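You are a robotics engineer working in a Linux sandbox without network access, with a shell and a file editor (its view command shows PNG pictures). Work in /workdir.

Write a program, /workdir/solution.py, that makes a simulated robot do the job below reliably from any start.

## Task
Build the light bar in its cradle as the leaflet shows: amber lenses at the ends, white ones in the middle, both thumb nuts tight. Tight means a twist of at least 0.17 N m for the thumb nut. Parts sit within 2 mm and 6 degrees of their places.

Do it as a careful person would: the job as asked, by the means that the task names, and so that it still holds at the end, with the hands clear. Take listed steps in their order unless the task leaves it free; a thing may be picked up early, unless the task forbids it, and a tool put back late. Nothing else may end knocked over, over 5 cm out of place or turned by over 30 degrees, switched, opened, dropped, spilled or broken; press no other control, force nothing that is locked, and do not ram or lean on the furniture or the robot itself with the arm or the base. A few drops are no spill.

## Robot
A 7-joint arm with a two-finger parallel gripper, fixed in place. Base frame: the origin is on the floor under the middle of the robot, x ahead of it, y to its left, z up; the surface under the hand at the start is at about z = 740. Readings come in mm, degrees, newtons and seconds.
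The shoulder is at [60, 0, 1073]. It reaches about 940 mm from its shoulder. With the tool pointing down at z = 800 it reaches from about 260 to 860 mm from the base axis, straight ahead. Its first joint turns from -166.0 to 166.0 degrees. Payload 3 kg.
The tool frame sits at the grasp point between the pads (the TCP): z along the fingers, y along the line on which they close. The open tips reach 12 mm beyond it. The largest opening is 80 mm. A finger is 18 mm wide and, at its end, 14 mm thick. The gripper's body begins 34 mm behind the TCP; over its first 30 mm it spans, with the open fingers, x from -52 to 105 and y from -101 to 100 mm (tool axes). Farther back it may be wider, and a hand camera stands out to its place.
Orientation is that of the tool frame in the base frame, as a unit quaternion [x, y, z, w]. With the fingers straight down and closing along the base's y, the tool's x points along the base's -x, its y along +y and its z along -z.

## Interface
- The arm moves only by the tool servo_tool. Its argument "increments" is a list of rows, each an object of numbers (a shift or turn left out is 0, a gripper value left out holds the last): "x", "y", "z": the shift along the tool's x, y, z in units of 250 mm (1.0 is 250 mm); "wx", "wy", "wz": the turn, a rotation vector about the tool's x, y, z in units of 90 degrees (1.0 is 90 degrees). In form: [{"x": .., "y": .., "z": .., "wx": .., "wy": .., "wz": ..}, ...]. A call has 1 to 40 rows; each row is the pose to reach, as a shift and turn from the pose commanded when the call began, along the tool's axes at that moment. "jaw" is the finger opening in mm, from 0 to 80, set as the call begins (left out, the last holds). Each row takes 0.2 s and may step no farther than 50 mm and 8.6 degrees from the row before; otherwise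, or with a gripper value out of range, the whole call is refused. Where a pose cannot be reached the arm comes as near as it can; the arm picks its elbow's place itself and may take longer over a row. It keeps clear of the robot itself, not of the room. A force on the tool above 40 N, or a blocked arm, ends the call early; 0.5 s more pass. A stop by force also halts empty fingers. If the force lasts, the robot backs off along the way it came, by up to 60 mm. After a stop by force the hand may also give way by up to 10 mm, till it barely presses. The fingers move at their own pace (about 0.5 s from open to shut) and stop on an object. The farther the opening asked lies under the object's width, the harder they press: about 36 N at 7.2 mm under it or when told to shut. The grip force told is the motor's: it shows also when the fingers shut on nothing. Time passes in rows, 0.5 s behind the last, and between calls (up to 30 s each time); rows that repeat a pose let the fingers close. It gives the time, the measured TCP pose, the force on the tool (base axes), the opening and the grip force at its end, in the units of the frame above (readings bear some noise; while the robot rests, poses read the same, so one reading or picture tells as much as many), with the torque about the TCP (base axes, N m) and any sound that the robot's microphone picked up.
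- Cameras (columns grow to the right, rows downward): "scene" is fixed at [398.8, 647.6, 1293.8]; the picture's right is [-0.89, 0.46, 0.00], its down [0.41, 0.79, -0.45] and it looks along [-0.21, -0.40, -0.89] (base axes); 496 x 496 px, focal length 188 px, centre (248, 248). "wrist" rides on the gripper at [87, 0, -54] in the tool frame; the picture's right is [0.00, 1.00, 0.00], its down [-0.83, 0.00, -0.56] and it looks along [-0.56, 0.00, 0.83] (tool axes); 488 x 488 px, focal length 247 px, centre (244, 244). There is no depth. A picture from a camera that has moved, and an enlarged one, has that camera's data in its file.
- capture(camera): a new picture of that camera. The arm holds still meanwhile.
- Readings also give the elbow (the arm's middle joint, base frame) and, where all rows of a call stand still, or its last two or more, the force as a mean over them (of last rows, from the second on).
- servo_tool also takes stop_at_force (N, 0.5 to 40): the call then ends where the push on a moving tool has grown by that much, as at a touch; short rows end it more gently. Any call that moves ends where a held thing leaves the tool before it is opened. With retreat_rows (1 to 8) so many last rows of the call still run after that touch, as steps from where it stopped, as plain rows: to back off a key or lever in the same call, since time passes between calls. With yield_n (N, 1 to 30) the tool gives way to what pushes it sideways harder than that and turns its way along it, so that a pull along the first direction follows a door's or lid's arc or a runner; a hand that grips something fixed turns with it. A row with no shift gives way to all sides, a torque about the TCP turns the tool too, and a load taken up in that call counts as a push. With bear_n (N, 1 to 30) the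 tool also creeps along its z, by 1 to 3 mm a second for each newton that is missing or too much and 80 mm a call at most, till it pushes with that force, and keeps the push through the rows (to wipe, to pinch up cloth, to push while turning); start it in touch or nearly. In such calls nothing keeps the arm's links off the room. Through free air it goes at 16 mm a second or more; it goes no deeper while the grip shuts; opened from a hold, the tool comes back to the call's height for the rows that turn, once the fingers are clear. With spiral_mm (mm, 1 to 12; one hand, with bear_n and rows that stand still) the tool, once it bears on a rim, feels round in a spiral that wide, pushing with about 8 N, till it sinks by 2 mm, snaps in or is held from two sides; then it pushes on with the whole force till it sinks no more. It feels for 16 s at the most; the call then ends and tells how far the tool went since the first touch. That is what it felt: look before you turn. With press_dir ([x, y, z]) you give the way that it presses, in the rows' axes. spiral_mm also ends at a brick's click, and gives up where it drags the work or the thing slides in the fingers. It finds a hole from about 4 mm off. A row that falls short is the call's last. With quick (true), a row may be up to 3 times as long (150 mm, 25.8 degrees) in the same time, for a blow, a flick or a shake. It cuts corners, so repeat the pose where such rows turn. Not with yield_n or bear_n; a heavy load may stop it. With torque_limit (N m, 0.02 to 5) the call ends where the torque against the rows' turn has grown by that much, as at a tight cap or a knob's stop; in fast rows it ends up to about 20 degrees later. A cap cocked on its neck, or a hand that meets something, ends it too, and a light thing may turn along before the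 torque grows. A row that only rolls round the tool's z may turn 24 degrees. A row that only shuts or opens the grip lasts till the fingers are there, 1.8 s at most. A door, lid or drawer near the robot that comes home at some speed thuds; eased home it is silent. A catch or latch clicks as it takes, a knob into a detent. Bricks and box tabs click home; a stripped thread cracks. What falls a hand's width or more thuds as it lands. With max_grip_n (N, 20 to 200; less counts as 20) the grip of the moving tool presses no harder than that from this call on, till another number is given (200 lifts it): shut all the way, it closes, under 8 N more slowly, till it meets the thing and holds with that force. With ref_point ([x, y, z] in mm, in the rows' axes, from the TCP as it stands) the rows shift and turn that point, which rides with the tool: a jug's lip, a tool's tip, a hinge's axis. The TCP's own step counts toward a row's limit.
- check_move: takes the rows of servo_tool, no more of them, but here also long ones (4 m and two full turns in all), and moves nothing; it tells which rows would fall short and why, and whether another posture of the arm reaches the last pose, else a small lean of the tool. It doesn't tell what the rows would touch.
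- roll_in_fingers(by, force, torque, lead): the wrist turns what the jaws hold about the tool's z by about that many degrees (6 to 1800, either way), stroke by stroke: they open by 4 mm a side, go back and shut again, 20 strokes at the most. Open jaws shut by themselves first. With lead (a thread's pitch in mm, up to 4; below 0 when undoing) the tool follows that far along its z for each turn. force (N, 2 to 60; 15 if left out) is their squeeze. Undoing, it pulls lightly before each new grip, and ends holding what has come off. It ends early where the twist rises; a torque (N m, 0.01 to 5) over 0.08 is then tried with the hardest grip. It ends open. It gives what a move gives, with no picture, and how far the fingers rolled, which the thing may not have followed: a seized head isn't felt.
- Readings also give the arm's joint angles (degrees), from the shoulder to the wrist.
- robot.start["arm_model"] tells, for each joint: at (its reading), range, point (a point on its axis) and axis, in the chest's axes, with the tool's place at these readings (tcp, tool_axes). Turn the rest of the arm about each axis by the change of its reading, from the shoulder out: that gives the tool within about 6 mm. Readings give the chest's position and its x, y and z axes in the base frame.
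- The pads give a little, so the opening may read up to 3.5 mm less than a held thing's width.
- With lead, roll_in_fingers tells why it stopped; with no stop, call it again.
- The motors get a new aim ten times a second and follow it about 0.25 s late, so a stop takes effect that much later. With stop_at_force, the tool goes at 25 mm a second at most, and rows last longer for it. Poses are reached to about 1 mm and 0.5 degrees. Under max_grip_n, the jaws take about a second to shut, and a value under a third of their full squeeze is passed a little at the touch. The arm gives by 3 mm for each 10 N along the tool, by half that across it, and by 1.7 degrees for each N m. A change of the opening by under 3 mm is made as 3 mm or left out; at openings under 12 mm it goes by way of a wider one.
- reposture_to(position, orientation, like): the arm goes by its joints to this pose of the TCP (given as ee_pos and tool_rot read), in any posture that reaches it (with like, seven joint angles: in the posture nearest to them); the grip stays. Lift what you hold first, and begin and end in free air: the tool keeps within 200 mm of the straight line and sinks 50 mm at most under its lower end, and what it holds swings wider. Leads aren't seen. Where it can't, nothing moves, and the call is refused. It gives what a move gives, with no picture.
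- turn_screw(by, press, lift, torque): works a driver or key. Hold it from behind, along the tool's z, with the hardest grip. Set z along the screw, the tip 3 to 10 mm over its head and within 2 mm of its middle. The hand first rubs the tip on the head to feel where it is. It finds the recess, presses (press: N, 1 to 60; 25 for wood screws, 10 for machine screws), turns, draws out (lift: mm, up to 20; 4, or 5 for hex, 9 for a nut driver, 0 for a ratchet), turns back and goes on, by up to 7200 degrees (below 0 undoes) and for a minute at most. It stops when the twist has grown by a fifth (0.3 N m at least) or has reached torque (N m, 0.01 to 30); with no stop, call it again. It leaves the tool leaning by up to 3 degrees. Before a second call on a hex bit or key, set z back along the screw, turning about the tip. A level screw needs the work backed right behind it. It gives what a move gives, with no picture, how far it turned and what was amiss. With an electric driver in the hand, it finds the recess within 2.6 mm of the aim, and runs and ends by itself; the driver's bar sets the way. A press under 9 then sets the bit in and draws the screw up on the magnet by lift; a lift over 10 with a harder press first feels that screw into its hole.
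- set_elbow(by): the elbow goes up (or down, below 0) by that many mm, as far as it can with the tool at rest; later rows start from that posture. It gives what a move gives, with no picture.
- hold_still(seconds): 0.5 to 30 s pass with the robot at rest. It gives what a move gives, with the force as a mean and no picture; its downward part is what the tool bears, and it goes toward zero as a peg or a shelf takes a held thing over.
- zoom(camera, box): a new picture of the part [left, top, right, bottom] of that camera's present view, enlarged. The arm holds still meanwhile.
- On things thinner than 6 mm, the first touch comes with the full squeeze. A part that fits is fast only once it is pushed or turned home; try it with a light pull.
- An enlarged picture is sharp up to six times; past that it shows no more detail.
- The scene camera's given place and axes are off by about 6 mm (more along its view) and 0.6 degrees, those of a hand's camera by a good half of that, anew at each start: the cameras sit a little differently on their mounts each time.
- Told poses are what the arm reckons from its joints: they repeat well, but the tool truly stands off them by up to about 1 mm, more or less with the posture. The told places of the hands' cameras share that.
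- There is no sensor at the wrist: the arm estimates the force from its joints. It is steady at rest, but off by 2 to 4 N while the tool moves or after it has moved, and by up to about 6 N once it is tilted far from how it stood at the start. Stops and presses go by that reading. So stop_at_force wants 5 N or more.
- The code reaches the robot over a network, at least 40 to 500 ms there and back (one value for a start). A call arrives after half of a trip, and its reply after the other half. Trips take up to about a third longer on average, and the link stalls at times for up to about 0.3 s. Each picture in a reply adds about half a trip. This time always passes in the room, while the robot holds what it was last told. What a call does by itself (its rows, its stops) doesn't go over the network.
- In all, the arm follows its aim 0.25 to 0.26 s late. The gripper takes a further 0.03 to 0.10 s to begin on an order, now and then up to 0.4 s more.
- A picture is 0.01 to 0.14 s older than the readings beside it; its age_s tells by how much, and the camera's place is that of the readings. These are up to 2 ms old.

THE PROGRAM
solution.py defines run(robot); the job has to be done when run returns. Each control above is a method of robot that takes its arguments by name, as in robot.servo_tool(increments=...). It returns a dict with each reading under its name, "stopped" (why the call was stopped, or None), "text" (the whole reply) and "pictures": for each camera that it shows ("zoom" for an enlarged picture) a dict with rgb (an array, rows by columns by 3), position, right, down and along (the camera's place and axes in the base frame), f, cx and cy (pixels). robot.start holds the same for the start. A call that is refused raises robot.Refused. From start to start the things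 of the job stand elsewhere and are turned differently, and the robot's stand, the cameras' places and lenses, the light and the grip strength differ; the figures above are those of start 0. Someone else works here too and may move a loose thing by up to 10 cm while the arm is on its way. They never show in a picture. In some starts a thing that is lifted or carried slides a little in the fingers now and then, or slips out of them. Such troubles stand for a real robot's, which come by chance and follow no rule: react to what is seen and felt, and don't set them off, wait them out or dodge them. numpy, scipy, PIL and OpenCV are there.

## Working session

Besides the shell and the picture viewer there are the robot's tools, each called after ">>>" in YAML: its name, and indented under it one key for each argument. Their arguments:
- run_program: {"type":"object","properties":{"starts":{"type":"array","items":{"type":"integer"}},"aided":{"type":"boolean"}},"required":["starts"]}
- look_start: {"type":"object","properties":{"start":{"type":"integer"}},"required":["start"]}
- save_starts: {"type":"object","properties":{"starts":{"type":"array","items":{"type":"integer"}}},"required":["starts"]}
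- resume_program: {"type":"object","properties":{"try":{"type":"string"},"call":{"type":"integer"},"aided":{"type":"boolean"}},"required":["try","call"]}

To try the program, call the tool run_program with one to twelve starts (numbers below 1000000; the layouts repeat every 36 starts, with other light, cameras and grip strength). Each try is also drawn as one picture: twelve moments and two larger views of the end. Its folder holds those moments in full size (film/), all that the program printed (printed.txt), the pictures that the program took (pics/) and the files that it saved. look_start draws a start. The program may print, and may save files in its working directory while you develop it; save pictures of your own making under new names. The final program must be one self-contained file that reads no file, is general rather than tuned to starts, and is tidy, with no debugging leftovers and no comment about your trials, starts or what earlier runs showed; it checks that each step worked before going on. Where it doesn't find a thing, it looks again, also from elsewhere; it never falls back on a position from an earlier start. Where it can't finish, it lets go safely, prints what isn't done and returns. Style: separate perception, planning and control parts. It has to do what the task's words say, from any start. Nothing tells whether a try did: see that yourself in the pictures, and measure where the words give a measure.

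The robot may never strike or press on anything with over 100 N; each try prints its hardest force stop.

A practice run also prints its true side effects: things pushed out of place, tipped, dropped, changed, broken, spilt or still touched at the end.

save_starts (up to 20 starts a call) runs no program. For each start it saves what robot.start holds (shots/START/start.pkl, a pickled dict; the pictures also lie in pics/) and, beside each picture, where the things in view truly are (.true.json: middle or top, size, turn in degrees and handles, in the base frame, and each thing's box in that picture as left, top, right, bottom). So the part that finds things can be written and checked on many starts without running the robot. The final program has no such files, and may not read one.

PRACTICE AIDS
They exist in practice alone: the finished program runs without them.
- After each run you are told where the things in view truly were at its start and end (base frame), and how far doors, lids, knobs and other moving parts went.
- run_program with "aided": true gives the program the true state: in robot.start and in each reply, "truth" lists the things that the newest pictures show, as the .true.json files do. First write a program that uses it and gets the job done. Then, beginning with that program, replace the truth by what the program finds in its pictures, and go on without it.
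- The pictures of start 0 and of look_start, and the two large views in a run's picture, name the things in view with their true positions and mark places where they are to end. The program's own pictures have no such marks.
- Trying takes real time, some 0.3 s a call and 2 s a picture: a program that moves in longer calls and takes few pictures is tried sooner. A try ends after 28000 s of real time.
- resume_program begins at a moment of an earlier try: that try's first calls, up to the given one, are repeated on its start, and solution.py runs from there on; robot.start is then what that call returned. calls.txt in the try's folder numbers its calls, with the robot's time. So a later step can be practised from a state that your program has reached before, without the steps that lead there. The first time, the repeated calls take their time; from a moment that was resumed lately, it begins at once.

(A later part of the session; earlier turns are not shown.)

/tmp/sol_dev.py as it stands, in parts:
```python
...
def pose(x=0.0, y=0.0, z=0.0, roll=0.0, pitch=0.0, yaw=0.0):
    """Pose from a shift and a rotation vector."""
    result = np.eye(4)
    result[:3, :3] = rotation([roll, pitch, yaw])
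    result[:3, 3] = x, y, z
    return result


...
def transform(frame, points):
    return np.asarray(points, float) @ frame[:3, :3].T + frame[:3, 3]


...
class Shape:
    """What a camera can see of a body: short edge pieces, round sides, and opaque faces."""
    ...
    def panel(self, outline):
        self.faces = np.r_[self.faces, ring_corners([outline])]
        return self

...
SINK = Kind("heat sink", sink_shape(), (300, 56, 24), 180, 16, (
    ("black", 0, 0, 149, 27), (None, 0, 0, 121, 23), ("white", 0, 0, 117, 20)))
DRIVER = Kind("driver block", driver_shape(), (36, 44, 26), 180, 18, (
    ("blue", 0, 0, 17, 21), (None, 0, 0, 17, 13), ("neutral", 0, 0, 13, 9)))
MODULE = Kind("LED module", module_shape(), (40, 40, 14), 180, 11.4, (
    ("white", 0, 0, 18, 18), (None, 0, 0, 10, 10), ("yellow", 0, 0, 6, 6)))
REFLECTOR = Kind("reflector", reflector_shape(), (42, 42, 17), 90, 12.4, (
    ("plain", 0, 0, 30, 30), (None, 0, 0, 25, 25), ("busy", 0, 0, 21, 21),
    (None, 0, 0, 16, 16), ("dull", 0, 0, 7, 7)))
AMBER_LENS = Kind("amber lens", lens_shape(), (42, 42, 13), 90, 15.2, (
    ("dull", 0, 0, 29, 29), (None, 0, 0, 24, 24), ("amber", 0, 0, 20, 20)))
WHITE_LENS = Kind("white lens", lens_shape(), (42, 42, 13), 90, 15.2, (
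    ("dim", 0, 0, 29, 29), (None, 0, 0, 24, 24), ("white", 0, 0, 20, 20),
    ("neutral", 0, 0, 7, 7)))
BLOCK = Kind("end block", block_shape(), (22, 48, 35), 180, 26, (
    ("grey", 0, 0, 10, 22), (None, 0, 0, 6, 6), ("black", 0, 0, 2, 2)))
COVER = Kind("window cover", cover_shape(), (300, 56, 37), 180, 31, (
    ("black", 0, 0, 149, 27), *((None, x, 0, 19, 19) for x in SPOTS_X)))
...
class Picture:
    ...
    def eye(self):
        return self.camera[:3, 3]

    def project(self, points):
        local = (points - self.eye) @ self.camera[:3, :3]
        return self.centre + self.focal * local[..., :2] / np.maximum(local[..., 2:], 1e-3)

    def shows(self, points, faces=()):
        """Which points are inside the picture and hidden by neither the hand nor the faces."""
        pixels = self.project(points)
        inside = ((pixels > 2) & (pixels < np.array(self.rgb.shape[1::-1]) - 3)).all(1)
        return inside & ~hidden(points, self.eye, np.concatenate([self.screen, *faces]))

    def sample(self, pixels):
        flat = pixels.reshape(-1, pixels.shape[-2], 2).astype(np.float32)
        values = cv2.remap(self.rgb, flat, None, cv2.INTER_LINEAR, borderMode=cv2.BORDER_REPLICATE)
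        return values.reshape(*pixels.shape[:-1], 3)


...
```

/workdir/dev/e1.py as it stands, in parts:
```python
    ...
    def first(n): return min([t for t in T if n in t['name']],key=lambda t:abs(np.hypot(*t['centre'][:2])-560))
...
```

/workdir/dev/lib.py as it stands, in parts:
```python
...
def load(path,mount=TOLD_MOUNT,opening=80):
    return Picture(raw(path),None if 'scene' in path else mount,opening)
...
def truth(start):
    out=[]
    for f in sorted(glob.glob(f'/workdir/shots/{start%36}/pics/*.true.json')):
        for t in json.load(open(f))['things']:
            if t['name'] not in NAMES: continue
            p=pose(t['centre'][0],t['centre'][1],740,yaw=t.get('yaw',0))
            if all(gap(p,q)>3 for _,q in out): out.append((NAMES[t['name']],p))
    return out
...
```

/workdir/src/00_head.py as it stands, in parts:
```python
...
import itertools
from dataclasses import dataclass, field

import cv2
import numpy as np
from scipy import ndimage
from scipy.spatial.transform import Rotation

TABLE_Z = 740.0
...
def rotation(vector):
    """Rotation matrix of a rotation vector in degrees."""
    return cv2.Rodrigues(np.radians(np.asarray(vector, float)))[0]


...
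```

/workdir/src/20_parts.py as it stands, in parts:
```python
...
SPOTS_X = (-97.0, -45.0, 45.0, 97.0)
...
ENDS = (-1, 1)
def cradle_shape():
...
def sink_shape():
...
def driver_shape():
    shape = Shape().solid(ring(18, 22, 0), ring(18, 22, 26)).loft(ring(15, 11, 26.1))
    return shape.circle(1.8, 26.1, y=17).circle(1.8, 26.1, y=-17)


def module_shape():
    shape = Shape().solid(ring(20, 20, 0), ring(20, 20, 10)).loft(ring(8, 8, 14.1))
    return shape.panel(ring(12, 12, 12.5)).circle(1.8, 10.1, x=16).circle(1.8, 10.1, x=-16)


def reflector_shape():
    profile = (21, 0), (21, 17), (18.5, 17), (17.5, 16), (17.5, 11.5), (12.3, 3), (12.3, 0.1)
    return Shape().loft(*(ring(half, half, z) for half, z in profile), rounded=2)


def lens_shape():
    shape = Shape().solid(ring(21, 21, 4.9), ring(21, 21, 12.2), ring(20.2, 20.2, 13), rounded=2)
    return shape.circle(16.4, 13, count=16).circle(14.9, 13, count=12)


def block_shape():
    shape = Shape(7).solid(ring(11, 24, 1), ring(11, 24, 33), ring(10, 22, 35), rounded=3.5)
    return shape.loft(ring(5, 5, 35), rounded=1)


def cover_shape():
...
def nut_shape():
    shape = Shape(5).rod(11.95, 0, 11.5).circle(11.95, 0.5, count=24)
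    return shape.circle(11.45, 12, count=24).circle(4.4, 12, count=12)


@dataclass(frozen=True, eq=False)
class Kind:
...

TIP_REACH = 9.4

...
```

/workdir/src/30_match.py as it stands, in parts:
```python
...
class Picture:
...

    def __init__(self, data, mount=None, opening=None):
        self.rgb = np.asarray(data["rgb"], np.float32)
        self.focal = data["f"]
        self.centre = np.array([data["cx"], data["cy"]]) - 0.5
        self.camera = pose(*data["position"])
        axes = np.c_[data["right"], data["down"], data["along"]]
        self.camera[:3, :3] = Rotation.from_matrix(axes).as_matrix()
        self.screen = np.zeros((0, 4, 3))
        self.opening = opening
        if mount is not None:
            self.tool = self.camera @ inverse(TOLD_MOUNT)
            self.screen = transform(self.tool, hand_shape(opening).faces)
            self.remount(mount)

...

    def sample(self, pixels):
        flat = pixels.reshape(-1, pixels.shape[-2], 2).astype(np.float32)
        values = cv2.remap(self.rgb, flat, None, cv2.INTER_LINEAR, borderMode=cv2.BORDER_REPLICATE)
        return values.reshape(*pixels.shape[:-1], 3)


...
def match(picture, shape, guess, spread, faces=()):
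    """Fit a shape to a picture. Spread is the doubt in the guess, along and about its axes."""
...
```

View /workdir/view/l.png

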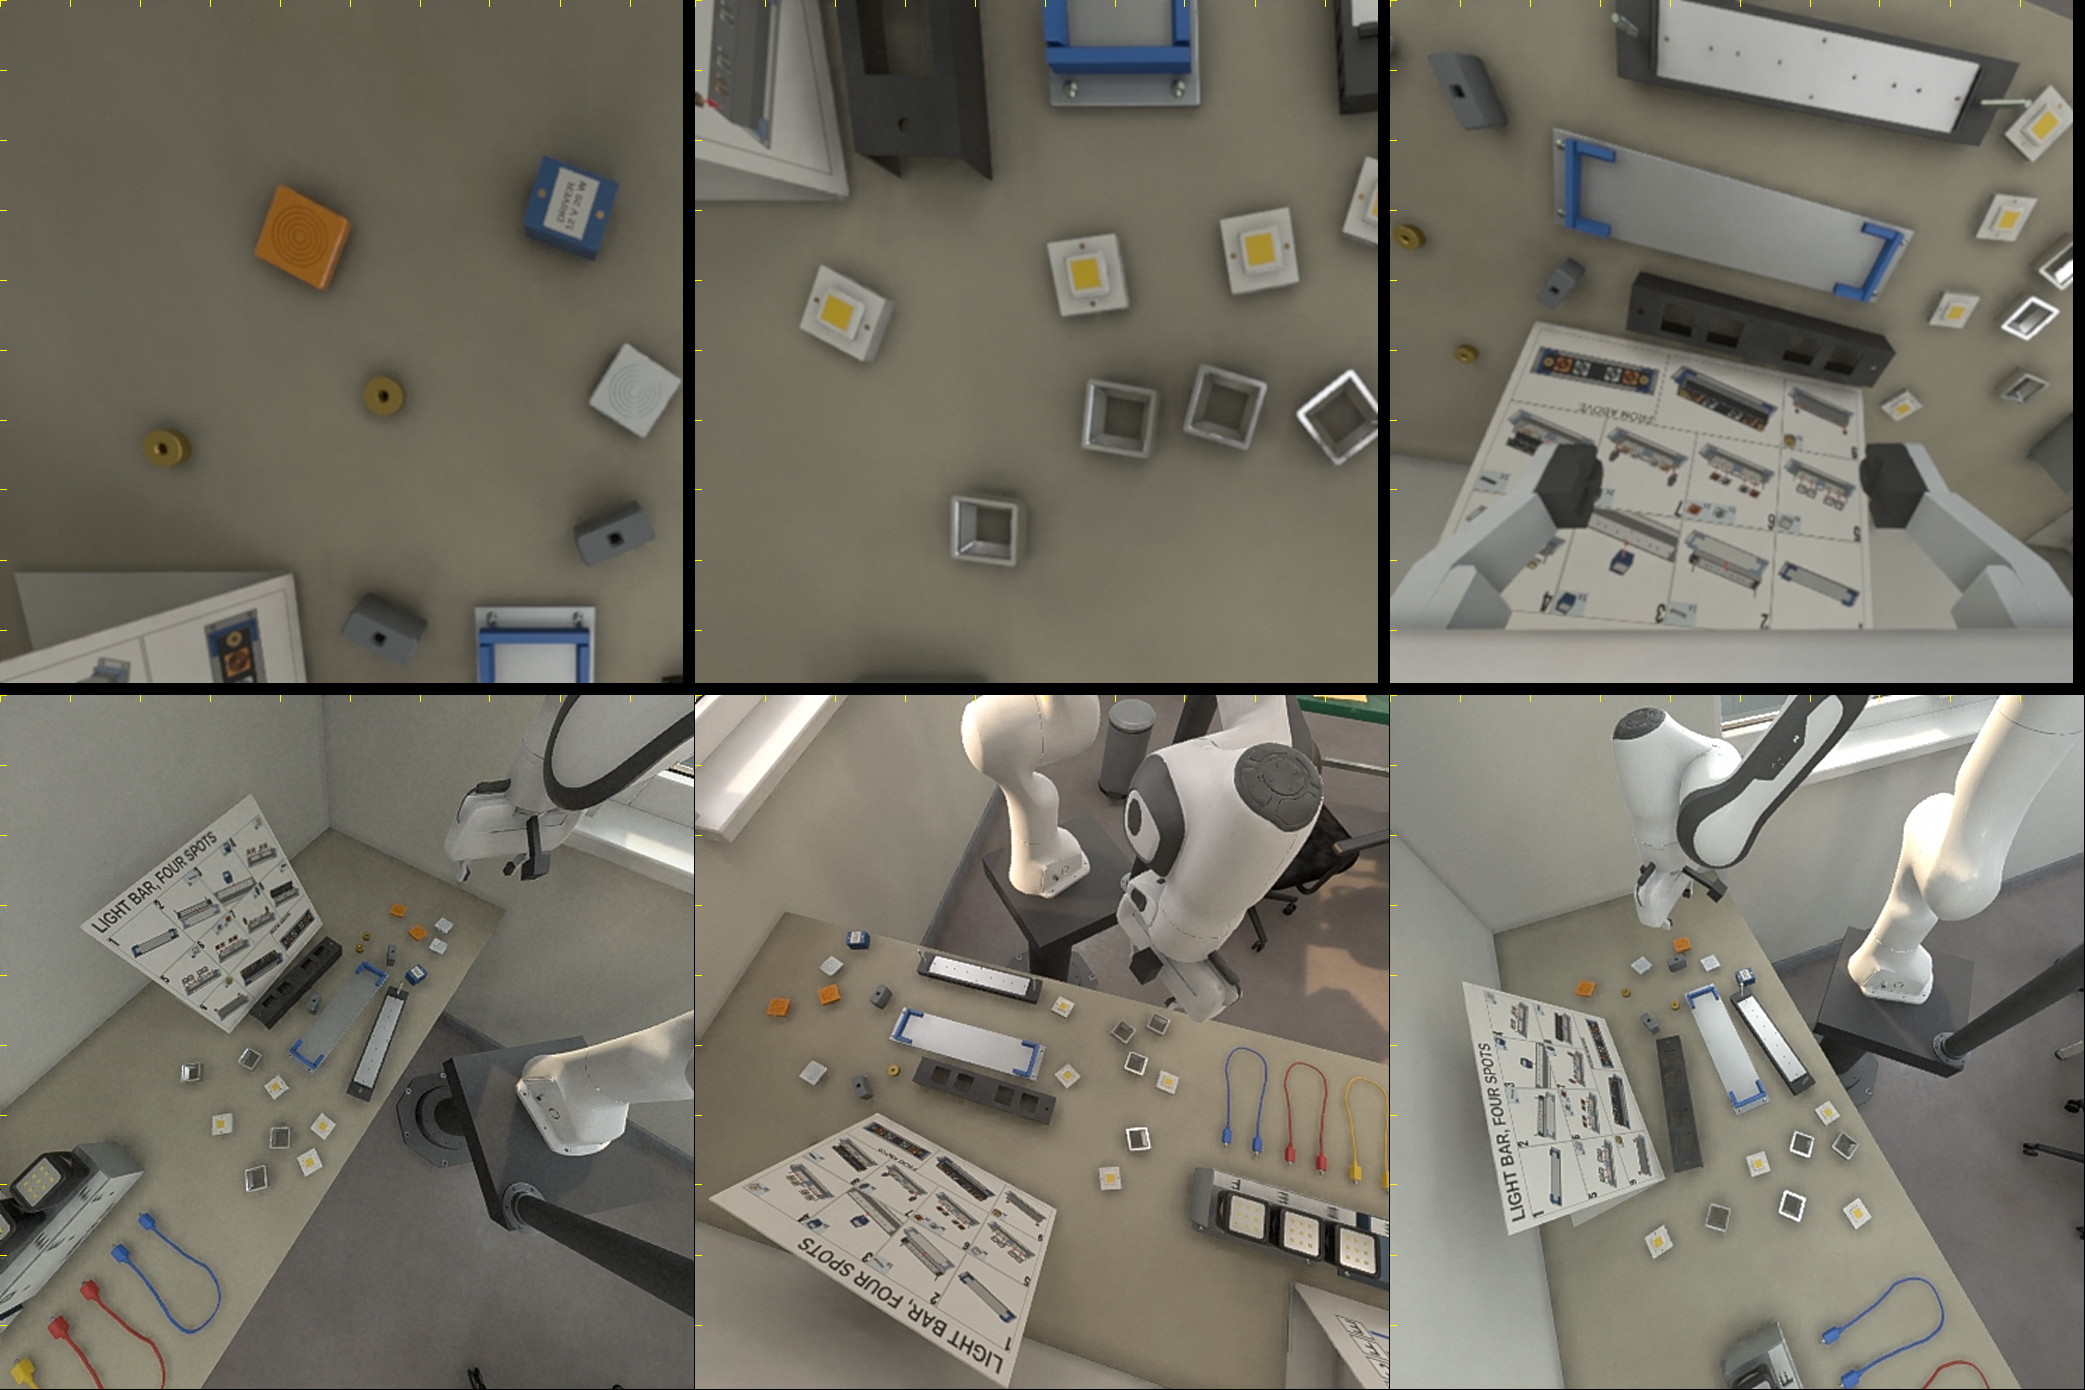

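```bash
cd /workdir && cat > dev/t5.py <<'EOF'
from lib import *
from scipy.optimize import least_squares
D={1:([(229,1034),(323,922),(250,795),(81,926)],(0,695)),7:([(1057,1210),(877,1113),(710,1197),(1009,1387)],(695,695)),4:([(1665,1179),(1607,1011),(1463,982),(1509,1235)],(1390,695))}
def ground(pic,uv,z=740):
    d=pic.camera[:3,:3]@np.r_[(np.array(uv)-pic.centre)/pic.focal,1]; return pic.eye+d*(z-pic.eye[2])/d[2]
for s,(c,o) in D.items():
    pic=load(f'/workdir/shots/{s}/pics/000_scene.png'); uv=(np.array(c)-o)/1.4
    a,b=ground(pic,uv[0]),ground(pic,uv[1]); m=(a+b)/2; yaw=np.degrees(np.arctan2(*(b-a)[1::-1]))
    def f(p):
        W,d,h=p[3:]; return (pic.project(transform(pose(p[0],p[1],742,yaw=p[2]),[(-W/2,0,0),(W/2,0,0),(W/2,d,h),(-W/2,d,h)]))-uv).ravel()
    r=least_squares(f,[m[0],m[1],yaw,350,150,260]); print(s,r.x,abs(r.fun).max())
p=load('/workdir/runs/011_start0/pics/010_zoom.png'); q=load('/workdir/runs/011_start0/pics/020_zoom.png')
a=ground(p,(293/1.4,574/1.4),742); b=ground(p,(16/1.4,572/1.4),742); c=ground(q,((848-695)/1.4,197/1.4),742); print(a,b,c,np.linalg.norm(a-b),np.linalg.norm(a-c))
# colours
def feat(c):
    l=np.log(c+4.); return np.array([l.mean(),l[2]-(l[0]+l[1])/2,l[0]-l[1]])
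import collections
S=collections.defaultdict(list)
pts={'sink white':(SINK,[(x,y,24) for x in(-90,0,90) for y in (-10,10)]),'sink black':(SINK,[(x,y,24) for x in(-140,140) for y in (-18,18)]),'cover':(COVER,[(x,y,37) for x in(-10,10,130,-130) for y in (-15,15)]),
'driver blue':(DRIVER,[(x,y,26) for x in(-10,10) for y in (-16.5,16.5)]),'driver label':(DRIVER,[(x,y,26) for x in(-8,8) for y in (-4,4)]),'mod white':(MODULE,[(x,y,10) for x in(-8,8) for y in (-15,15)]),'mod yellow':(MODULE,[(0,0,14)]),
'amber':(AMBER_LENS,[(x,y,13) for x in(-8,8) for y in (-8,8)]),'white':(WHITE_LENS,[(x,y,13) for x in(-8,8) for y in (-8,8)]),'block':(BLOCK,[(0,y,35) for y in (-14,14)]),'refl in':(REFLECTOR,[(0,0,0)])}
for s in range(36):
    pic=load(f'/workdir/shots/{s}/pics/000_wrist.png'); T=truth(s)
    for n,(k,P) in pts.items():
        for kk,p in T:
            if kk is not k: continue
            W=transform(p,P); ok=pic.shows(W)&(np.linalg.norm(W-pic.eye,axis=1)<520)
            if not ok.any(): continue
            c=np.median(pic.sample(pic.project(W[ok])),0)
            R=transform(p,[(x,y,0) for x in np.linspace(-1,1,5)*(k.size[0]/2+25) for y in (-k.size[1]/2-25,k.size[1]/2+25)]+[(x,y,0) for x in(-k.size[0]/2-25,k.size[0]/2+25) for y in (-20,0,20)]); ok=pic.shows(R)
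            if ok.sum()<5: continue
            t=np.median(pic.sample(pic.project(R[ok])),0)
            S[n].append(feat(c)-feat(t)); 
            if k.size[0]<100: S['table'].append(feat(t))
for n,v in S.items(): print(n,len(v),*[np.percentile(v,[2,10,50,90,98],axis=0).T[i] for i in range(3)])
EOF
cd dev; python3 t5.py
```

```text
1 [466.78 613.63 -42.67 422.69 161.79 252.25] 1.1675268710114608
7 [543.17 579.52 -55.21 421.55 147.83 259.1 ] 0.06324937455656254
4 [517.56 551.79 -42.28 430.62 162.67 239.87] 1.31471320453403
[582.25 445.01 742.  ] [716.88 577.92 742.  ] [285.62 741.86 742.  ] 189.18571695006148 419.65107797023586
sink white 30 [0.19 0.22 0.5  0.6  0.72] [0.11 0.14 0.17 0.19 0.21] [-0.07 -0.07 -0.05 -0.04 -0.02]
sink black 31 [-1.04 -0.9  -0.67 -0.48 -0.36] [0.09 0.11 0.15 0.18 0.19] [-0.07 -0.06 -0.04 -0.02 -0.01]
cover 31 [-0.88 -0.86 -0.8  -0.68 -0.6 ] [-0.06  0.06  0.13  0.16  0.19] [-0.08 -0.06 -0.04 -0.02  0.  ]
mod white 77 [-0.05  0.17  0.37  0.44  0.48] [-0.08  0.05  0.12  0.14  0.14] [-0.05 -0.05 -0.04 -0.01  0.03]
table 296 [4.25 4.36 4.55 4.7  4.79] [-0.29 -0.27 -0.23 -0.18 -0.17] [0.03 0.03 0.07 0.1  0.13]
white 24 [0.37 0.39 0.43 0.48 0.49] [0.17 0.18 0.2  0.22 0.23] [-0.11 -0.11 -0.09 -0.08 -0.08]
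block 9 [-0.21 -0.19 -0.13 -0.09 -0.09] [0.17 0.17 0.21 0.23 0.23] [-0.1  -0.1  -0.09 -0.07 -0.06]
driver blue 14 [-0.5  -0.47 -0.35 -0.14  0.05] [0.34 0.53 0.77 0.84 0.84] [-0.53 -0.51 -0.45 -0.25 -0.14]
driver label 12 [0.08 0.13 0.38 0.55 0.59] [0.11 0.11 0.14 0.15 0.25] [-0.1  -0.07 -0.05 -0.04 -0.03]
amber 22 [-0.45 -0.44 -0.38 -0.32 -0.3 ] [-1.54 -1.51 -1.36 -1.26 -1.24] [0.48 0.5  0.51 0.52 0.53]
mod yellow 73 [-0.12 -0.08 -0.    0.11  0.39] [-1.4  -1.29 -1.08 -0.62  0.03] [-0.01  0.11  0.14  0.15  0.17]
refl in 65 [-0.79 -0.69 -0.57 -0.24  0.05] [-0.04 -0.02  0.01  0.07  0.1 ] [-0.04 -0.03 -0.    0.02  0.04]
```

```bash
cd /workdir && python3 - <<'EOF'
s=open('src/20_parts.py').read()
a=s.index('@dataclass(frozen=True, eq=False)'); b=s.index('TIP_REACH = 9.4')
s=s[:a]+'''def leaflet_shape():
    corners = np.array([(-210, 0, 3), (210, 0, 3), (210, 148.5, 260), (-210, 148.5, 260)], float)
    shape = Shape(25).panel((-210, 210, 0, 190, 1))
    for side in range(4):
        shape.line(corners[side - 1], corners[side])
    shape.faces = np.r_[shape.faces, [corners]]
    return shape


@dataclass(frozen=True, eq=False)
class Kind:
    """A sort of part. Patches are (colour, x, y, half x, half y) on its top, later ones on top."""
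    name: str
    shape: Shape
    size: tuple
    symmetry: float
    grip_z: float
    patches: tuple

    @property
    def radius(self):
        return np.hypot(*self.size[:2]) / 2

    @property
    def long(self):
        return self.size[0] > 100


CRADLE = Kind("cradle", cradle_shape(), (350, 84, 18), 180, 0, (
    ("dull", 0, 0, 110, 34), *(("blue", end * 155, 0, 4, 36) for end in ENDS),
    *(("blue", end * 136, side * 33.5, 14, 4) for end in ENDS for side in ENDS)))
LEAFLET = Kind("leaflet", leaflet_shape(), (420, 10, 4), 360, 0, (
    ("dim", 0, -8, 208, 4), ("bright", 0, 8, 208, 4),
    *(("plain", end * 222, -2, 7, 4) for end in ENDS)))
SINK = Kind("heat sink", sink_shape(), (300, 56, 24), 180, 16, (
    ("white", 0, 0, 117, 20), *(("black", end * 136, 0, 13, 27) for end in ENDS)))
DRIVER = Kind("driver block", driver_shape(), (36, 44, 26), 180, 18, (
    ("blue", 0, 0, 17, 21), (None, 0, 0, 18, 13), ("neutral", 0, 0, 13, 9)))
MODULE = Kind("LED module", module_shape(), (40, 40, 14), 180, 11.4, (
    ("dim", 0, 0, 28, 28), (None, 0, 0, 23, 23), ("white", 0, 0, 18, 18), (None, 0, 0, 10, 10),
    ("yellow", 0, 0, 6, 6)))
REFLECTOR = Kind("reflector", reflector_shape(), (42, 42, 17), 90, 12.4, (
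    ("plain", 0, 0, 30, 30), (None, 0, 0, 24, 24), ("ridge", 0, 0, 21, 21),
    (None, 0, 0, 18, 18), ("dim", 0, 0, 6, 6)))
AMBER_LENS = Kind("amber lens", lens_shape(), (42, 42, 13), 90, 15.2, (
    ("dull", 0, 0, 29, 29), (None, 0, 0, 24, 24), ("amber", 0, 0, 20, 20)))
WHITE_LENS = Kind("white lens", lens_shape(), (42, 42, 13), 90, 15.2, (
    ("dim", 0, 0, 29, 29), (None, 0, 0, 24, 24), ("white", 0, 0, 20, 20),
    ("neutral", 0, 0, 7, 7)))
BLOCK = Kind("end block", block_shape(), (22, 48, 35), 180, 26, (
    ("grey", 0, 0, 10, 22), (None, 0, 0, 6, 6), ("black", 0, 0, 2.5, 2.5)))
COVER = Kind("window cover", cover_shape(), (300, 56, 37), 180, 31, (
    ("black", 0, 0, 149, 27), *((None, x, 0, 19, 19) for x in SPOTS_X)))
NUT = Kind("thumb nut", nut_shape(), (24, 24, 12), 15, 11.2, (
    ("dull", 0, 0, 20, 20), (None, 0, 0, 15, 15), ("yellow", 0, 0, 8, 8), (None, 0, 0, 4, 4)))
LOOSE_KINDS = SINK, DRIVER, MODULE, REFLECTOR, AMBER_LENS, WHITE_LENS, BLOCK, COVER, NUT

'''+s[b:]
open('src/20_parts.py','w').write(s)
EOF
cat > src/35_find.py <<'EOF'


def tints(rgb):
    """Brightness, blueness and redness on a log scale, where light and cast are mere offsets."""
    return np.log(rgb + 4) @ np.float32([[1 / 3, -0.5, 1], [1 / 3, -0.5, -1], [1 / 3, 1, 0]])


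def ramp(values, none, full):
    return np.clip((values - none) / (full - none), 0, 1)


def colour_maps(picture, table_tint):
    """How well each pixel suits each colour name, judged against the table around it."""
    def blur(image, sigma):
        return cv2.GaussianBlur(image, (0, 0), sigma)

    values = tints(blur(picture.rgb, 0.8))
    reference = np.median(values, (0, 1)) if table_tint is None else table_tint
    light, blue, red = np.moveaxis(values - np.float32(reference), 2, 0)
    scale = picture.focal / (picture.eye[2] - TABLE_Z)
    table = ramp(np.hypot(blue, red), 0.06, 0.03) + 1e-4
    light = light - blur(table * light, 30 * scale) / blur(table, 30 * scale)
    neutral = ramp(blue, 0.04, 0.09) * ramp(blue, 0.45, 0.3)
    amber = ramp(red + 0.29 * blue, -0.02, 0.03)
    return {"plain": ramp(np.hypot(blue, red), 0.12, 0.06), "dull": ramp(abs(blue), 0.4, 0.25),
            "bright": ramp(light, 0.12, 0.28), "dim": ramp(light, 0.28, 0.12),
            "neutral": neutral, "white": neutral * ramp(light, 0.05, 0.2),
            "grey": neutral * ramp(light, 0.3, 0.15) * ramp(light, -0.6, -0.45),
            "black": ramp(light, -0.2, -0.45), "blue": ramp(blue, 0.3, 0.5),
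            "yellow": ramp(blue, -0.12, -0.3) * (1 - amber), "amber": ramp(red, 0.05, 0.12) * amber,
            "ridge": ramp(light - blur(light, 4 * scale), 0.0, 0.08)}


def patch_masks(kind, points):
    """Which of the points (in the part's frame) belong to each of its colours."""
    masks = {}
    for colour, x, y, half_x, half_y in kind.patches:
        inside = (abs(points[..., 0] - x) <= half_x) & (abs(points[..., 1] - y) <= half_y)
        masks = {name: mask & ~inside for name, mask in masks.items()}
        if colour:
            masks[colour] = masks.get(colour, False) | inside
    return masks


def level_grid(low, high, cell, z):
    xs, ys = (np.arange(start, end + cell / 2, cell) for start, end in zip(low, high))
    return np.stack(np.broadcast_arrays(xs, ys[:, None], z), -1)


def colour_score(picture, kind, frame, faces=()):
    """How well the colours on a part's top suit it, from 0 to 1."""
    half = np.array(kind.size[:2]) / 2 + 20
    points = level_grid(-half, half, 3.0 if kind.long else 1.5, kind.size[2]).reshape(-1, 3)
    shares = []
    for colour, mask in patch_masks(kind, points).items():
        placed = transform(frame, points[mask])
        placed = placed[picture.shows(placed, faces)]
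        if len(placed):
            shares.append(picture.sample(picture.project(placed), picture.colours[colour]).mean())
    return float(np.prod(shares) ** (1 / len(shares))) if shares else 0.0


def likely_poses(picture, kind, middle, extent, faces):
    """Poses on the table where the colours suit this kind, best first."""
    coarse = level_grid(middle - extent, middle + extent, 10.0, TABLE_Z + kind.size[2])
    seen = picture.shows(coarse.reshape(-1, 3), faces).reshape(coarse.shape[:2])
    if not seen.any():
        return []
    cell = 4.0 if kind.long else 2.0
    grid = level_grid(coarse[seen].min(0)[:2], coarse[seen].max(0)[:2], cell, coarse[0, 0, 2])
    columns, rows = np.moveaxis(np.rint((grid - coarse[0, 0])[..., :2] / 10).astype(int), 2, 0)
    pixels = picture.project(grid)
    layers = {patch[0]: picture.sample(pixels, picture.colours[patch[0]]) * seen[rows, columns]
              for patch in kind.patches if patch[0]}
    half = np.ceil((kind.radius + 20) / cell) * cell * np.ones(2)
    window = level_grid(-half, half, cell, 0.0)
    yaws = np.arange(0, kind.symmetry, np.degrees(3 * cell / kind.radius) * 0.7)
    scores = np.ones((len(yaws), *grid.shape[:2]), np.float32)
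    for score, yaw in zip(scores, yaws):
        for colour, mask in patch_masks(kind, window @ rotation([0, 0, yaw])).items():
            score *= cv2.filter2D(layers[colour], -1, np.float32(mask / mask.sum()),
                                  borderType=cv2.BORDER_CONSTANT)
    best = cv2.GaussianBlur(scores.max(0), (0, 0), 1.0)
    peaks = np.argwhere((best == ndimage.maximum_filter(best, 13)) & (best > 0.5 ** len(layers)))
    peaks = sorted(map(tuple, peaks), key=lambda peak: -best[peak])[:10]
    return [pose(*grid[peak][:2], TABLE_Z, yaw=yaws[scores[(..., *peak)].argmax()]) for peak in peaks]


@dataclass(eq=False)
class Part:
    """A thing as it was last seen; quality is how sure that sighting was."""
    kind: Kind
    pose: np.ndarray
    quality: float = 0.0


def recognise(picture, kind, guess, spread, faces=()):
    """Fit a part near a guess. An LED module is also tried a quarter turn on, for its pin holes."""
    turns = (0, 90) if kind is MODULE else (0,)
    fit = max((match(picture, kind.shape, guess @ pose(yaw=turn), spread, faces) for turn in turns),
              key=lambda found: found.support)
    part = Part(kind, fit.pose, fit.support * colour_score(picture, kind, fit.pose, faces))
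    part.fit = fit
    return part


def find(picture, kind, faces=(), middle=None, extent=400.0):
    """All things in a picture that may be of this kind and stand on the table."""
    middle = picture.eye[:2] if middle is None else middle
    spread = (8, 6, 1.5, 0.3, 0.3, 2) if kind.long else (3, 3, 1, 0.3, 0.3, 6)
    return [recognise(picture, kind, guess, spread, faces)
            for guess in likely_poses(picture, kind, middle, extent, faces)]
EOF
python3 - <<'EOF'
s=open('/workdir/src/30_match.py').read()
s=s.replace('''    def sample(self, pixels):
        flat = pixels.reshape(-1, pixels.shape[-2], 2).astype(np.float32)
        values = cv2.remap(self.rgb, flat, None, cv2.INTER_LINEAR, borderMode=cv2.BORDER_REPLICATE)
        return values.reshape(*pixels.shape[:-1], 3)
''','''    def sample(self, pixels, image=None):
        image = self.rgb if image is None else image
        flat = pixels.reshape(-1, pixels.shape[-2], 2).astype(np.float32)
        values = cv2.remap(image, flat, None, cv2.INTER_LINEAR, borderMode=cv2.BORDER_REPLICATE)
        return values.reshape(pixels.shape[:-1] + image.shape[2:])

    @cached_property
    def colours(self):
        return colour_maps(self, self.table_tint)
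''').replace("def __init__(self, data, mount=None, opening=None):","def __init__(self, data, mount=None, opening=None, table_tint=None):").replace("        self.opening = opening\n","        self.opening, self.table_tint = opening, table_tint\n")
open('/workdir/src/30_match.py','w').write(s)
s=open('/workdir/src/00_head.py').read()
s=s.replace("from dataclasses import dataclass, field\n","from dataclasses import dataclass, field\nfrom functools import cached_property\n").replace("from scipy import ndimage\n","from scipy import ndimage\nfrom scipy.optimize import least_squares\n")
open('/workdir/src/00_head.py','w').write(s)
EOF
cat > dev/t6.py <<'EOF'
from lib import *
ims=[]; out={}
for s in range(36):
    T=truth(s); c=(sum(p for k,p in T if k in(SINK,COVER))/2)[:2,3]
    line=f'{s}'
    for cam in 'wrist','scene':
        pic=load(f'/workdir/shots/{s}/pics/000_{cam}.png'); t=time.time()
        F=sorted(find(pic,CRADLE,middle=np.array([400.,0]),extent=700.),key=lambda p:-p.quality)
        line+=f' | {cam} {time.time()-t:.1f}s '+' '.join(f'({np.linalg.norm(p.pose[:2,3]-c):.0f} q{p.quality:.2f} s{p.fit.support:.2f} n{p.fit.pieces})' for p in F[:3])
    print(line)
EOF
cd dev; python3 t6.py
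```

```text
0 | wrist 0.5s (47 q0.80 s0.81 n183) (340 q0.15 s0.29 n188) (610 q0.07 s0.16 n174) | scene 0.5s (45 q0.65 s0.71 n159) (328 q0.12 s0.27 n180)
1 | wrist 0.4s (291 q0.09 s0.19 n184) | scene 0.5s (14 q0.61 s0.64 n172) (294 q0.13 s0.25 n171)
2 | wrist 0.4s (22 q0.34 s0.37 n126) (270 q0.12 s0.24 n184) | scene 0.5s (16 q0.55 s0.59 n182) (322 q0.12 s0.23 n167) (252 q0.09 s0.26 n182)
3 | wrist 0.4s (18 q0.60 s0.62 n110) (44 q0.26 s0.36 n160) (326 q0.14 s0.29 n183) | scene 0.5s (9 q0.71 s0.78 n163)
4 | wrist 0.3s  | scene 0.5s (59 q0.55 s0.72 n180)
5 | wrist 0.4s (19 q0.84 s0.84 n108) (134 q0.09 s0.22 n191) (315 q0.01 s0.19 n191) | scene 0.5s (26 q0.67 s0.69 n172) (300 q0.15 s0.27 n177)
6 | wrist 0.5s (15 q0.63 s0.66 n96) (264 q0.13 s0.31 n182) (115 q0.12 s0.22 n148) | scene 0.5s (11 q0.65 s0.77 n177) (295 q0.19 s0.39 n165)
7 | wrist 0.5s (66 q0.30 s0.38 n132) (153 q0.14 s0.25 n182) (131 q0.13 s0.24 n177) | scene 0.5s (40 q0.68 s0.76 n174)
8 | wrist 0.4s (11 q0.67 s0.70 n153) (300 q0.11 s0.20 n183) | scene 0.5s (15 q0.50 s0.63 n163) (317 q0.13 s0.24 n175) (315 q0.03 s0.32 n129)
9 | wrist 0.4s (28 q0.80 s0.80 n129) (319 q0.15 s0.26 n186) | scene 0.5s (22 q0.66 s0.74 n184) (317 q0.17 s0.31 n172)
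10 | wrist 0.4s (17 q0.58 s0.60 n127) (259 q0.11 s0.25 n184) (139 q0.11 s0.21 n129) | scene 0.5s (11 q0.58 s0.65 n171) (315 q0.19 s0.34 n156) (274 q0.18 s0.37 n157)
11 | wrist 0.4s (39 q0.70 s0.70 n151) (272 q0.13 s0.29 n165) (236 q0.11 s0.25 n178) | scene 0.5s (38 q0.54 s0.62 n181) (287 q0.18 s0.32 n167) (308 q0.14 s0.33 n170)
12 | wrist 0.4s (7 q0.61 s0.63 n192) (275 q0.15 s0.30 n181) | scene 0.5s (14 q0.47 s0.60 n159) (305 q0.11 s0.25 n176) (303 q0.07 s0.31 n153)
13 | wrist 0.4s (11 q0.66 s0.68 n188) (213 q0.17 s0.29 n159) (289 q0.15 s0.25 n147) | scene 0.5s (18 q0.73 s0.78 n172) (294 q0.15 s0.28 n192)
14 | wrist 0.3s  | scene 0.5s (16 q0.62 s0.71 n149) (295 q0.13 s0.25 n171) (237 q0.10 s0.23 n176)
15 | wrist 0.4s (18 q0.76 s0.77 n173) (310 q0.13 s0.29 n175) | scene 0.5s (18 q0.63 s0.68 n181) (299 q0.15 s0.29 n175)
16 | wrist 0.5s (20 q0.65 s0.66 n175) (177 q0.16 s0.24 n105) (327 q0.14 s0.26 n182) | scene 0.5s (29 q0.53 s0.64 n174) (339 q0.12 s0.29 n151)
17 | wrist 0.4s (24 q0.40 s0.45 n114) (294 q0.13 s0.23 n175) (84 q0.11 s0.20 n182) | scene 0.5s (20 q0.59 s0.74 n174)
18 | wrist 0.5s (14 q0.79 s0.79 n84) (277 q0.15 s0.23 n175) (550 q0.08 s0.18 n177) | scene 0.5s (20 q0.48 s0.63 n164) (280 q0.15 s0.29 n181) (268 q0.12 s0.26 n180)
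19 | wrist 0.4s (5 q0.67 s0.69 n115) (166 q0.16 s0.31 n172) (288 q0.13 s0.25 n184) | scene 0.5s (8 q0.58 s0.61 n174) (318 q0.18 s0.33 n165) (295 q0.12 s0.29 n158)
20 | wrist 0.5s (42 q0.65 s0.65 n182) (145 q0.12 s0.19 n94) (246 q0.12 s0.22 n172) | scene 0.5s (30 q0.54 s0.62 n181) (259 q0.19 s0.36 n170) (343 q0.14 s0.26 n168)
21 | wrist 0.4s (562 q0.14 s0.21 n115) (291 q0.09 s0.21 n183) (87 q0.06 s0.23 n174) | scene 0.5s (46 q0.66 s0.71 n178) (283 q0.11 s0.26 n165)
22 | wrist 0.4s (22 q0.88 s0.88 n107) (325 q0.23 s0.36 n104) | scene 0.5s (24 q0.65 s0.70 n183) (322 q0.15 s0.28 n171)
23 | wrist 0.4s (11 q0.82 s0.82 n184) (137 q0.12 s0.25 n179) | scene 0.5s (14 q0.61 s0.63 n176) (323 q0.14 s0.25 n178) (287 q0.13 s0.24 n161)
24 | wrist 0.4s (18 q0.67 s0.68 n181) (261 q0.12 s0.28 n187) (153 q0.11 s0.18 n121) | scene 0.5s (15 q0.49 s0.56 n173) (293 q0.12 s0.24 n183) (285 q0.11 s0.26 n162)
25 | wrist 0.4s (21 q0.58 s0.60 n147) (283 q0.08 s0.21 n176) (135 q0.08 s0.20 n175) | scene 0.6s (22 q0.73 s0.77 n192) (313 q0.13 s0.30 n183) (281 q0.11 s0.27 n173)
26 | wrist 0.4s (27 q0.65 s0.66 n183) (327 q0.17 s0.23 n123) | scene 0.5s (27 q0.70 s0.78 n160)
27 | wrist 0.4s (32 q0.81 s0.81 n142) (342 q0.01 s0.24 n164) | scene 0.6s (39 q0.69 s0.72 n182) (338 q0.19 s0.33 n167) (947 q0.17 s0.34 n158)
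28 | wrist 0.4s (8 q0.75 s0.76 n146) (299 q0.12 s0.27 n162) | scene 0.5s (7 q0.56 s0.59 n179) (648 q0.14 s0.35 n190) (322 q0.13 s0.25 n167)
29 | wrist 0.4s  | scene 0.5s (15 q0.70 s0.78 n126)
30 | wrist 0.3s (29 q0.73 s0.74 n195) | scene 0.5s (30 q0.66 s0.77 n151)
31 | wrist 0.5s (12 q0.67 s0.68 n181) (244 q0.12 s0.28 n183) (269 q0.11 s0.24 n179) | scene 0.5s (4 q0.69 s0.75 n156)
32 | wrist 0.4s (23 q0.61 s0.62 n182) (155 q0.16 s0.26 n97) (314 q0.10 s0.19 n139) | scene 0.5s (36 q0.56 s0.69 n159) (290 q0.14 s0.27 n166)
33 | wrist 0.4s (69 q0.80 s0.80 n87) (380 q0.12 s0.22 n191) | scene 0.5s (60 q0.65 s0.75 n171)
34 | wrist 0.4s (39 q0.78 s0.78 n150) (256 q0.14 s0.27 n180) | scene 0.5s (37 q0.52 s0.58 n174) (341 q0.22 s0.34 n160) (282 q0.11 s0.21 n167)
35 | wrist 0.4s (38 q0.78 s0.78 n173) (156 q0.13 s0.27 n170) (279 q0.08 s0.16 n177) | scene 0.5s (38 q0.55 s0.67 n155) (290 q0.14 s0.30 n179)
```

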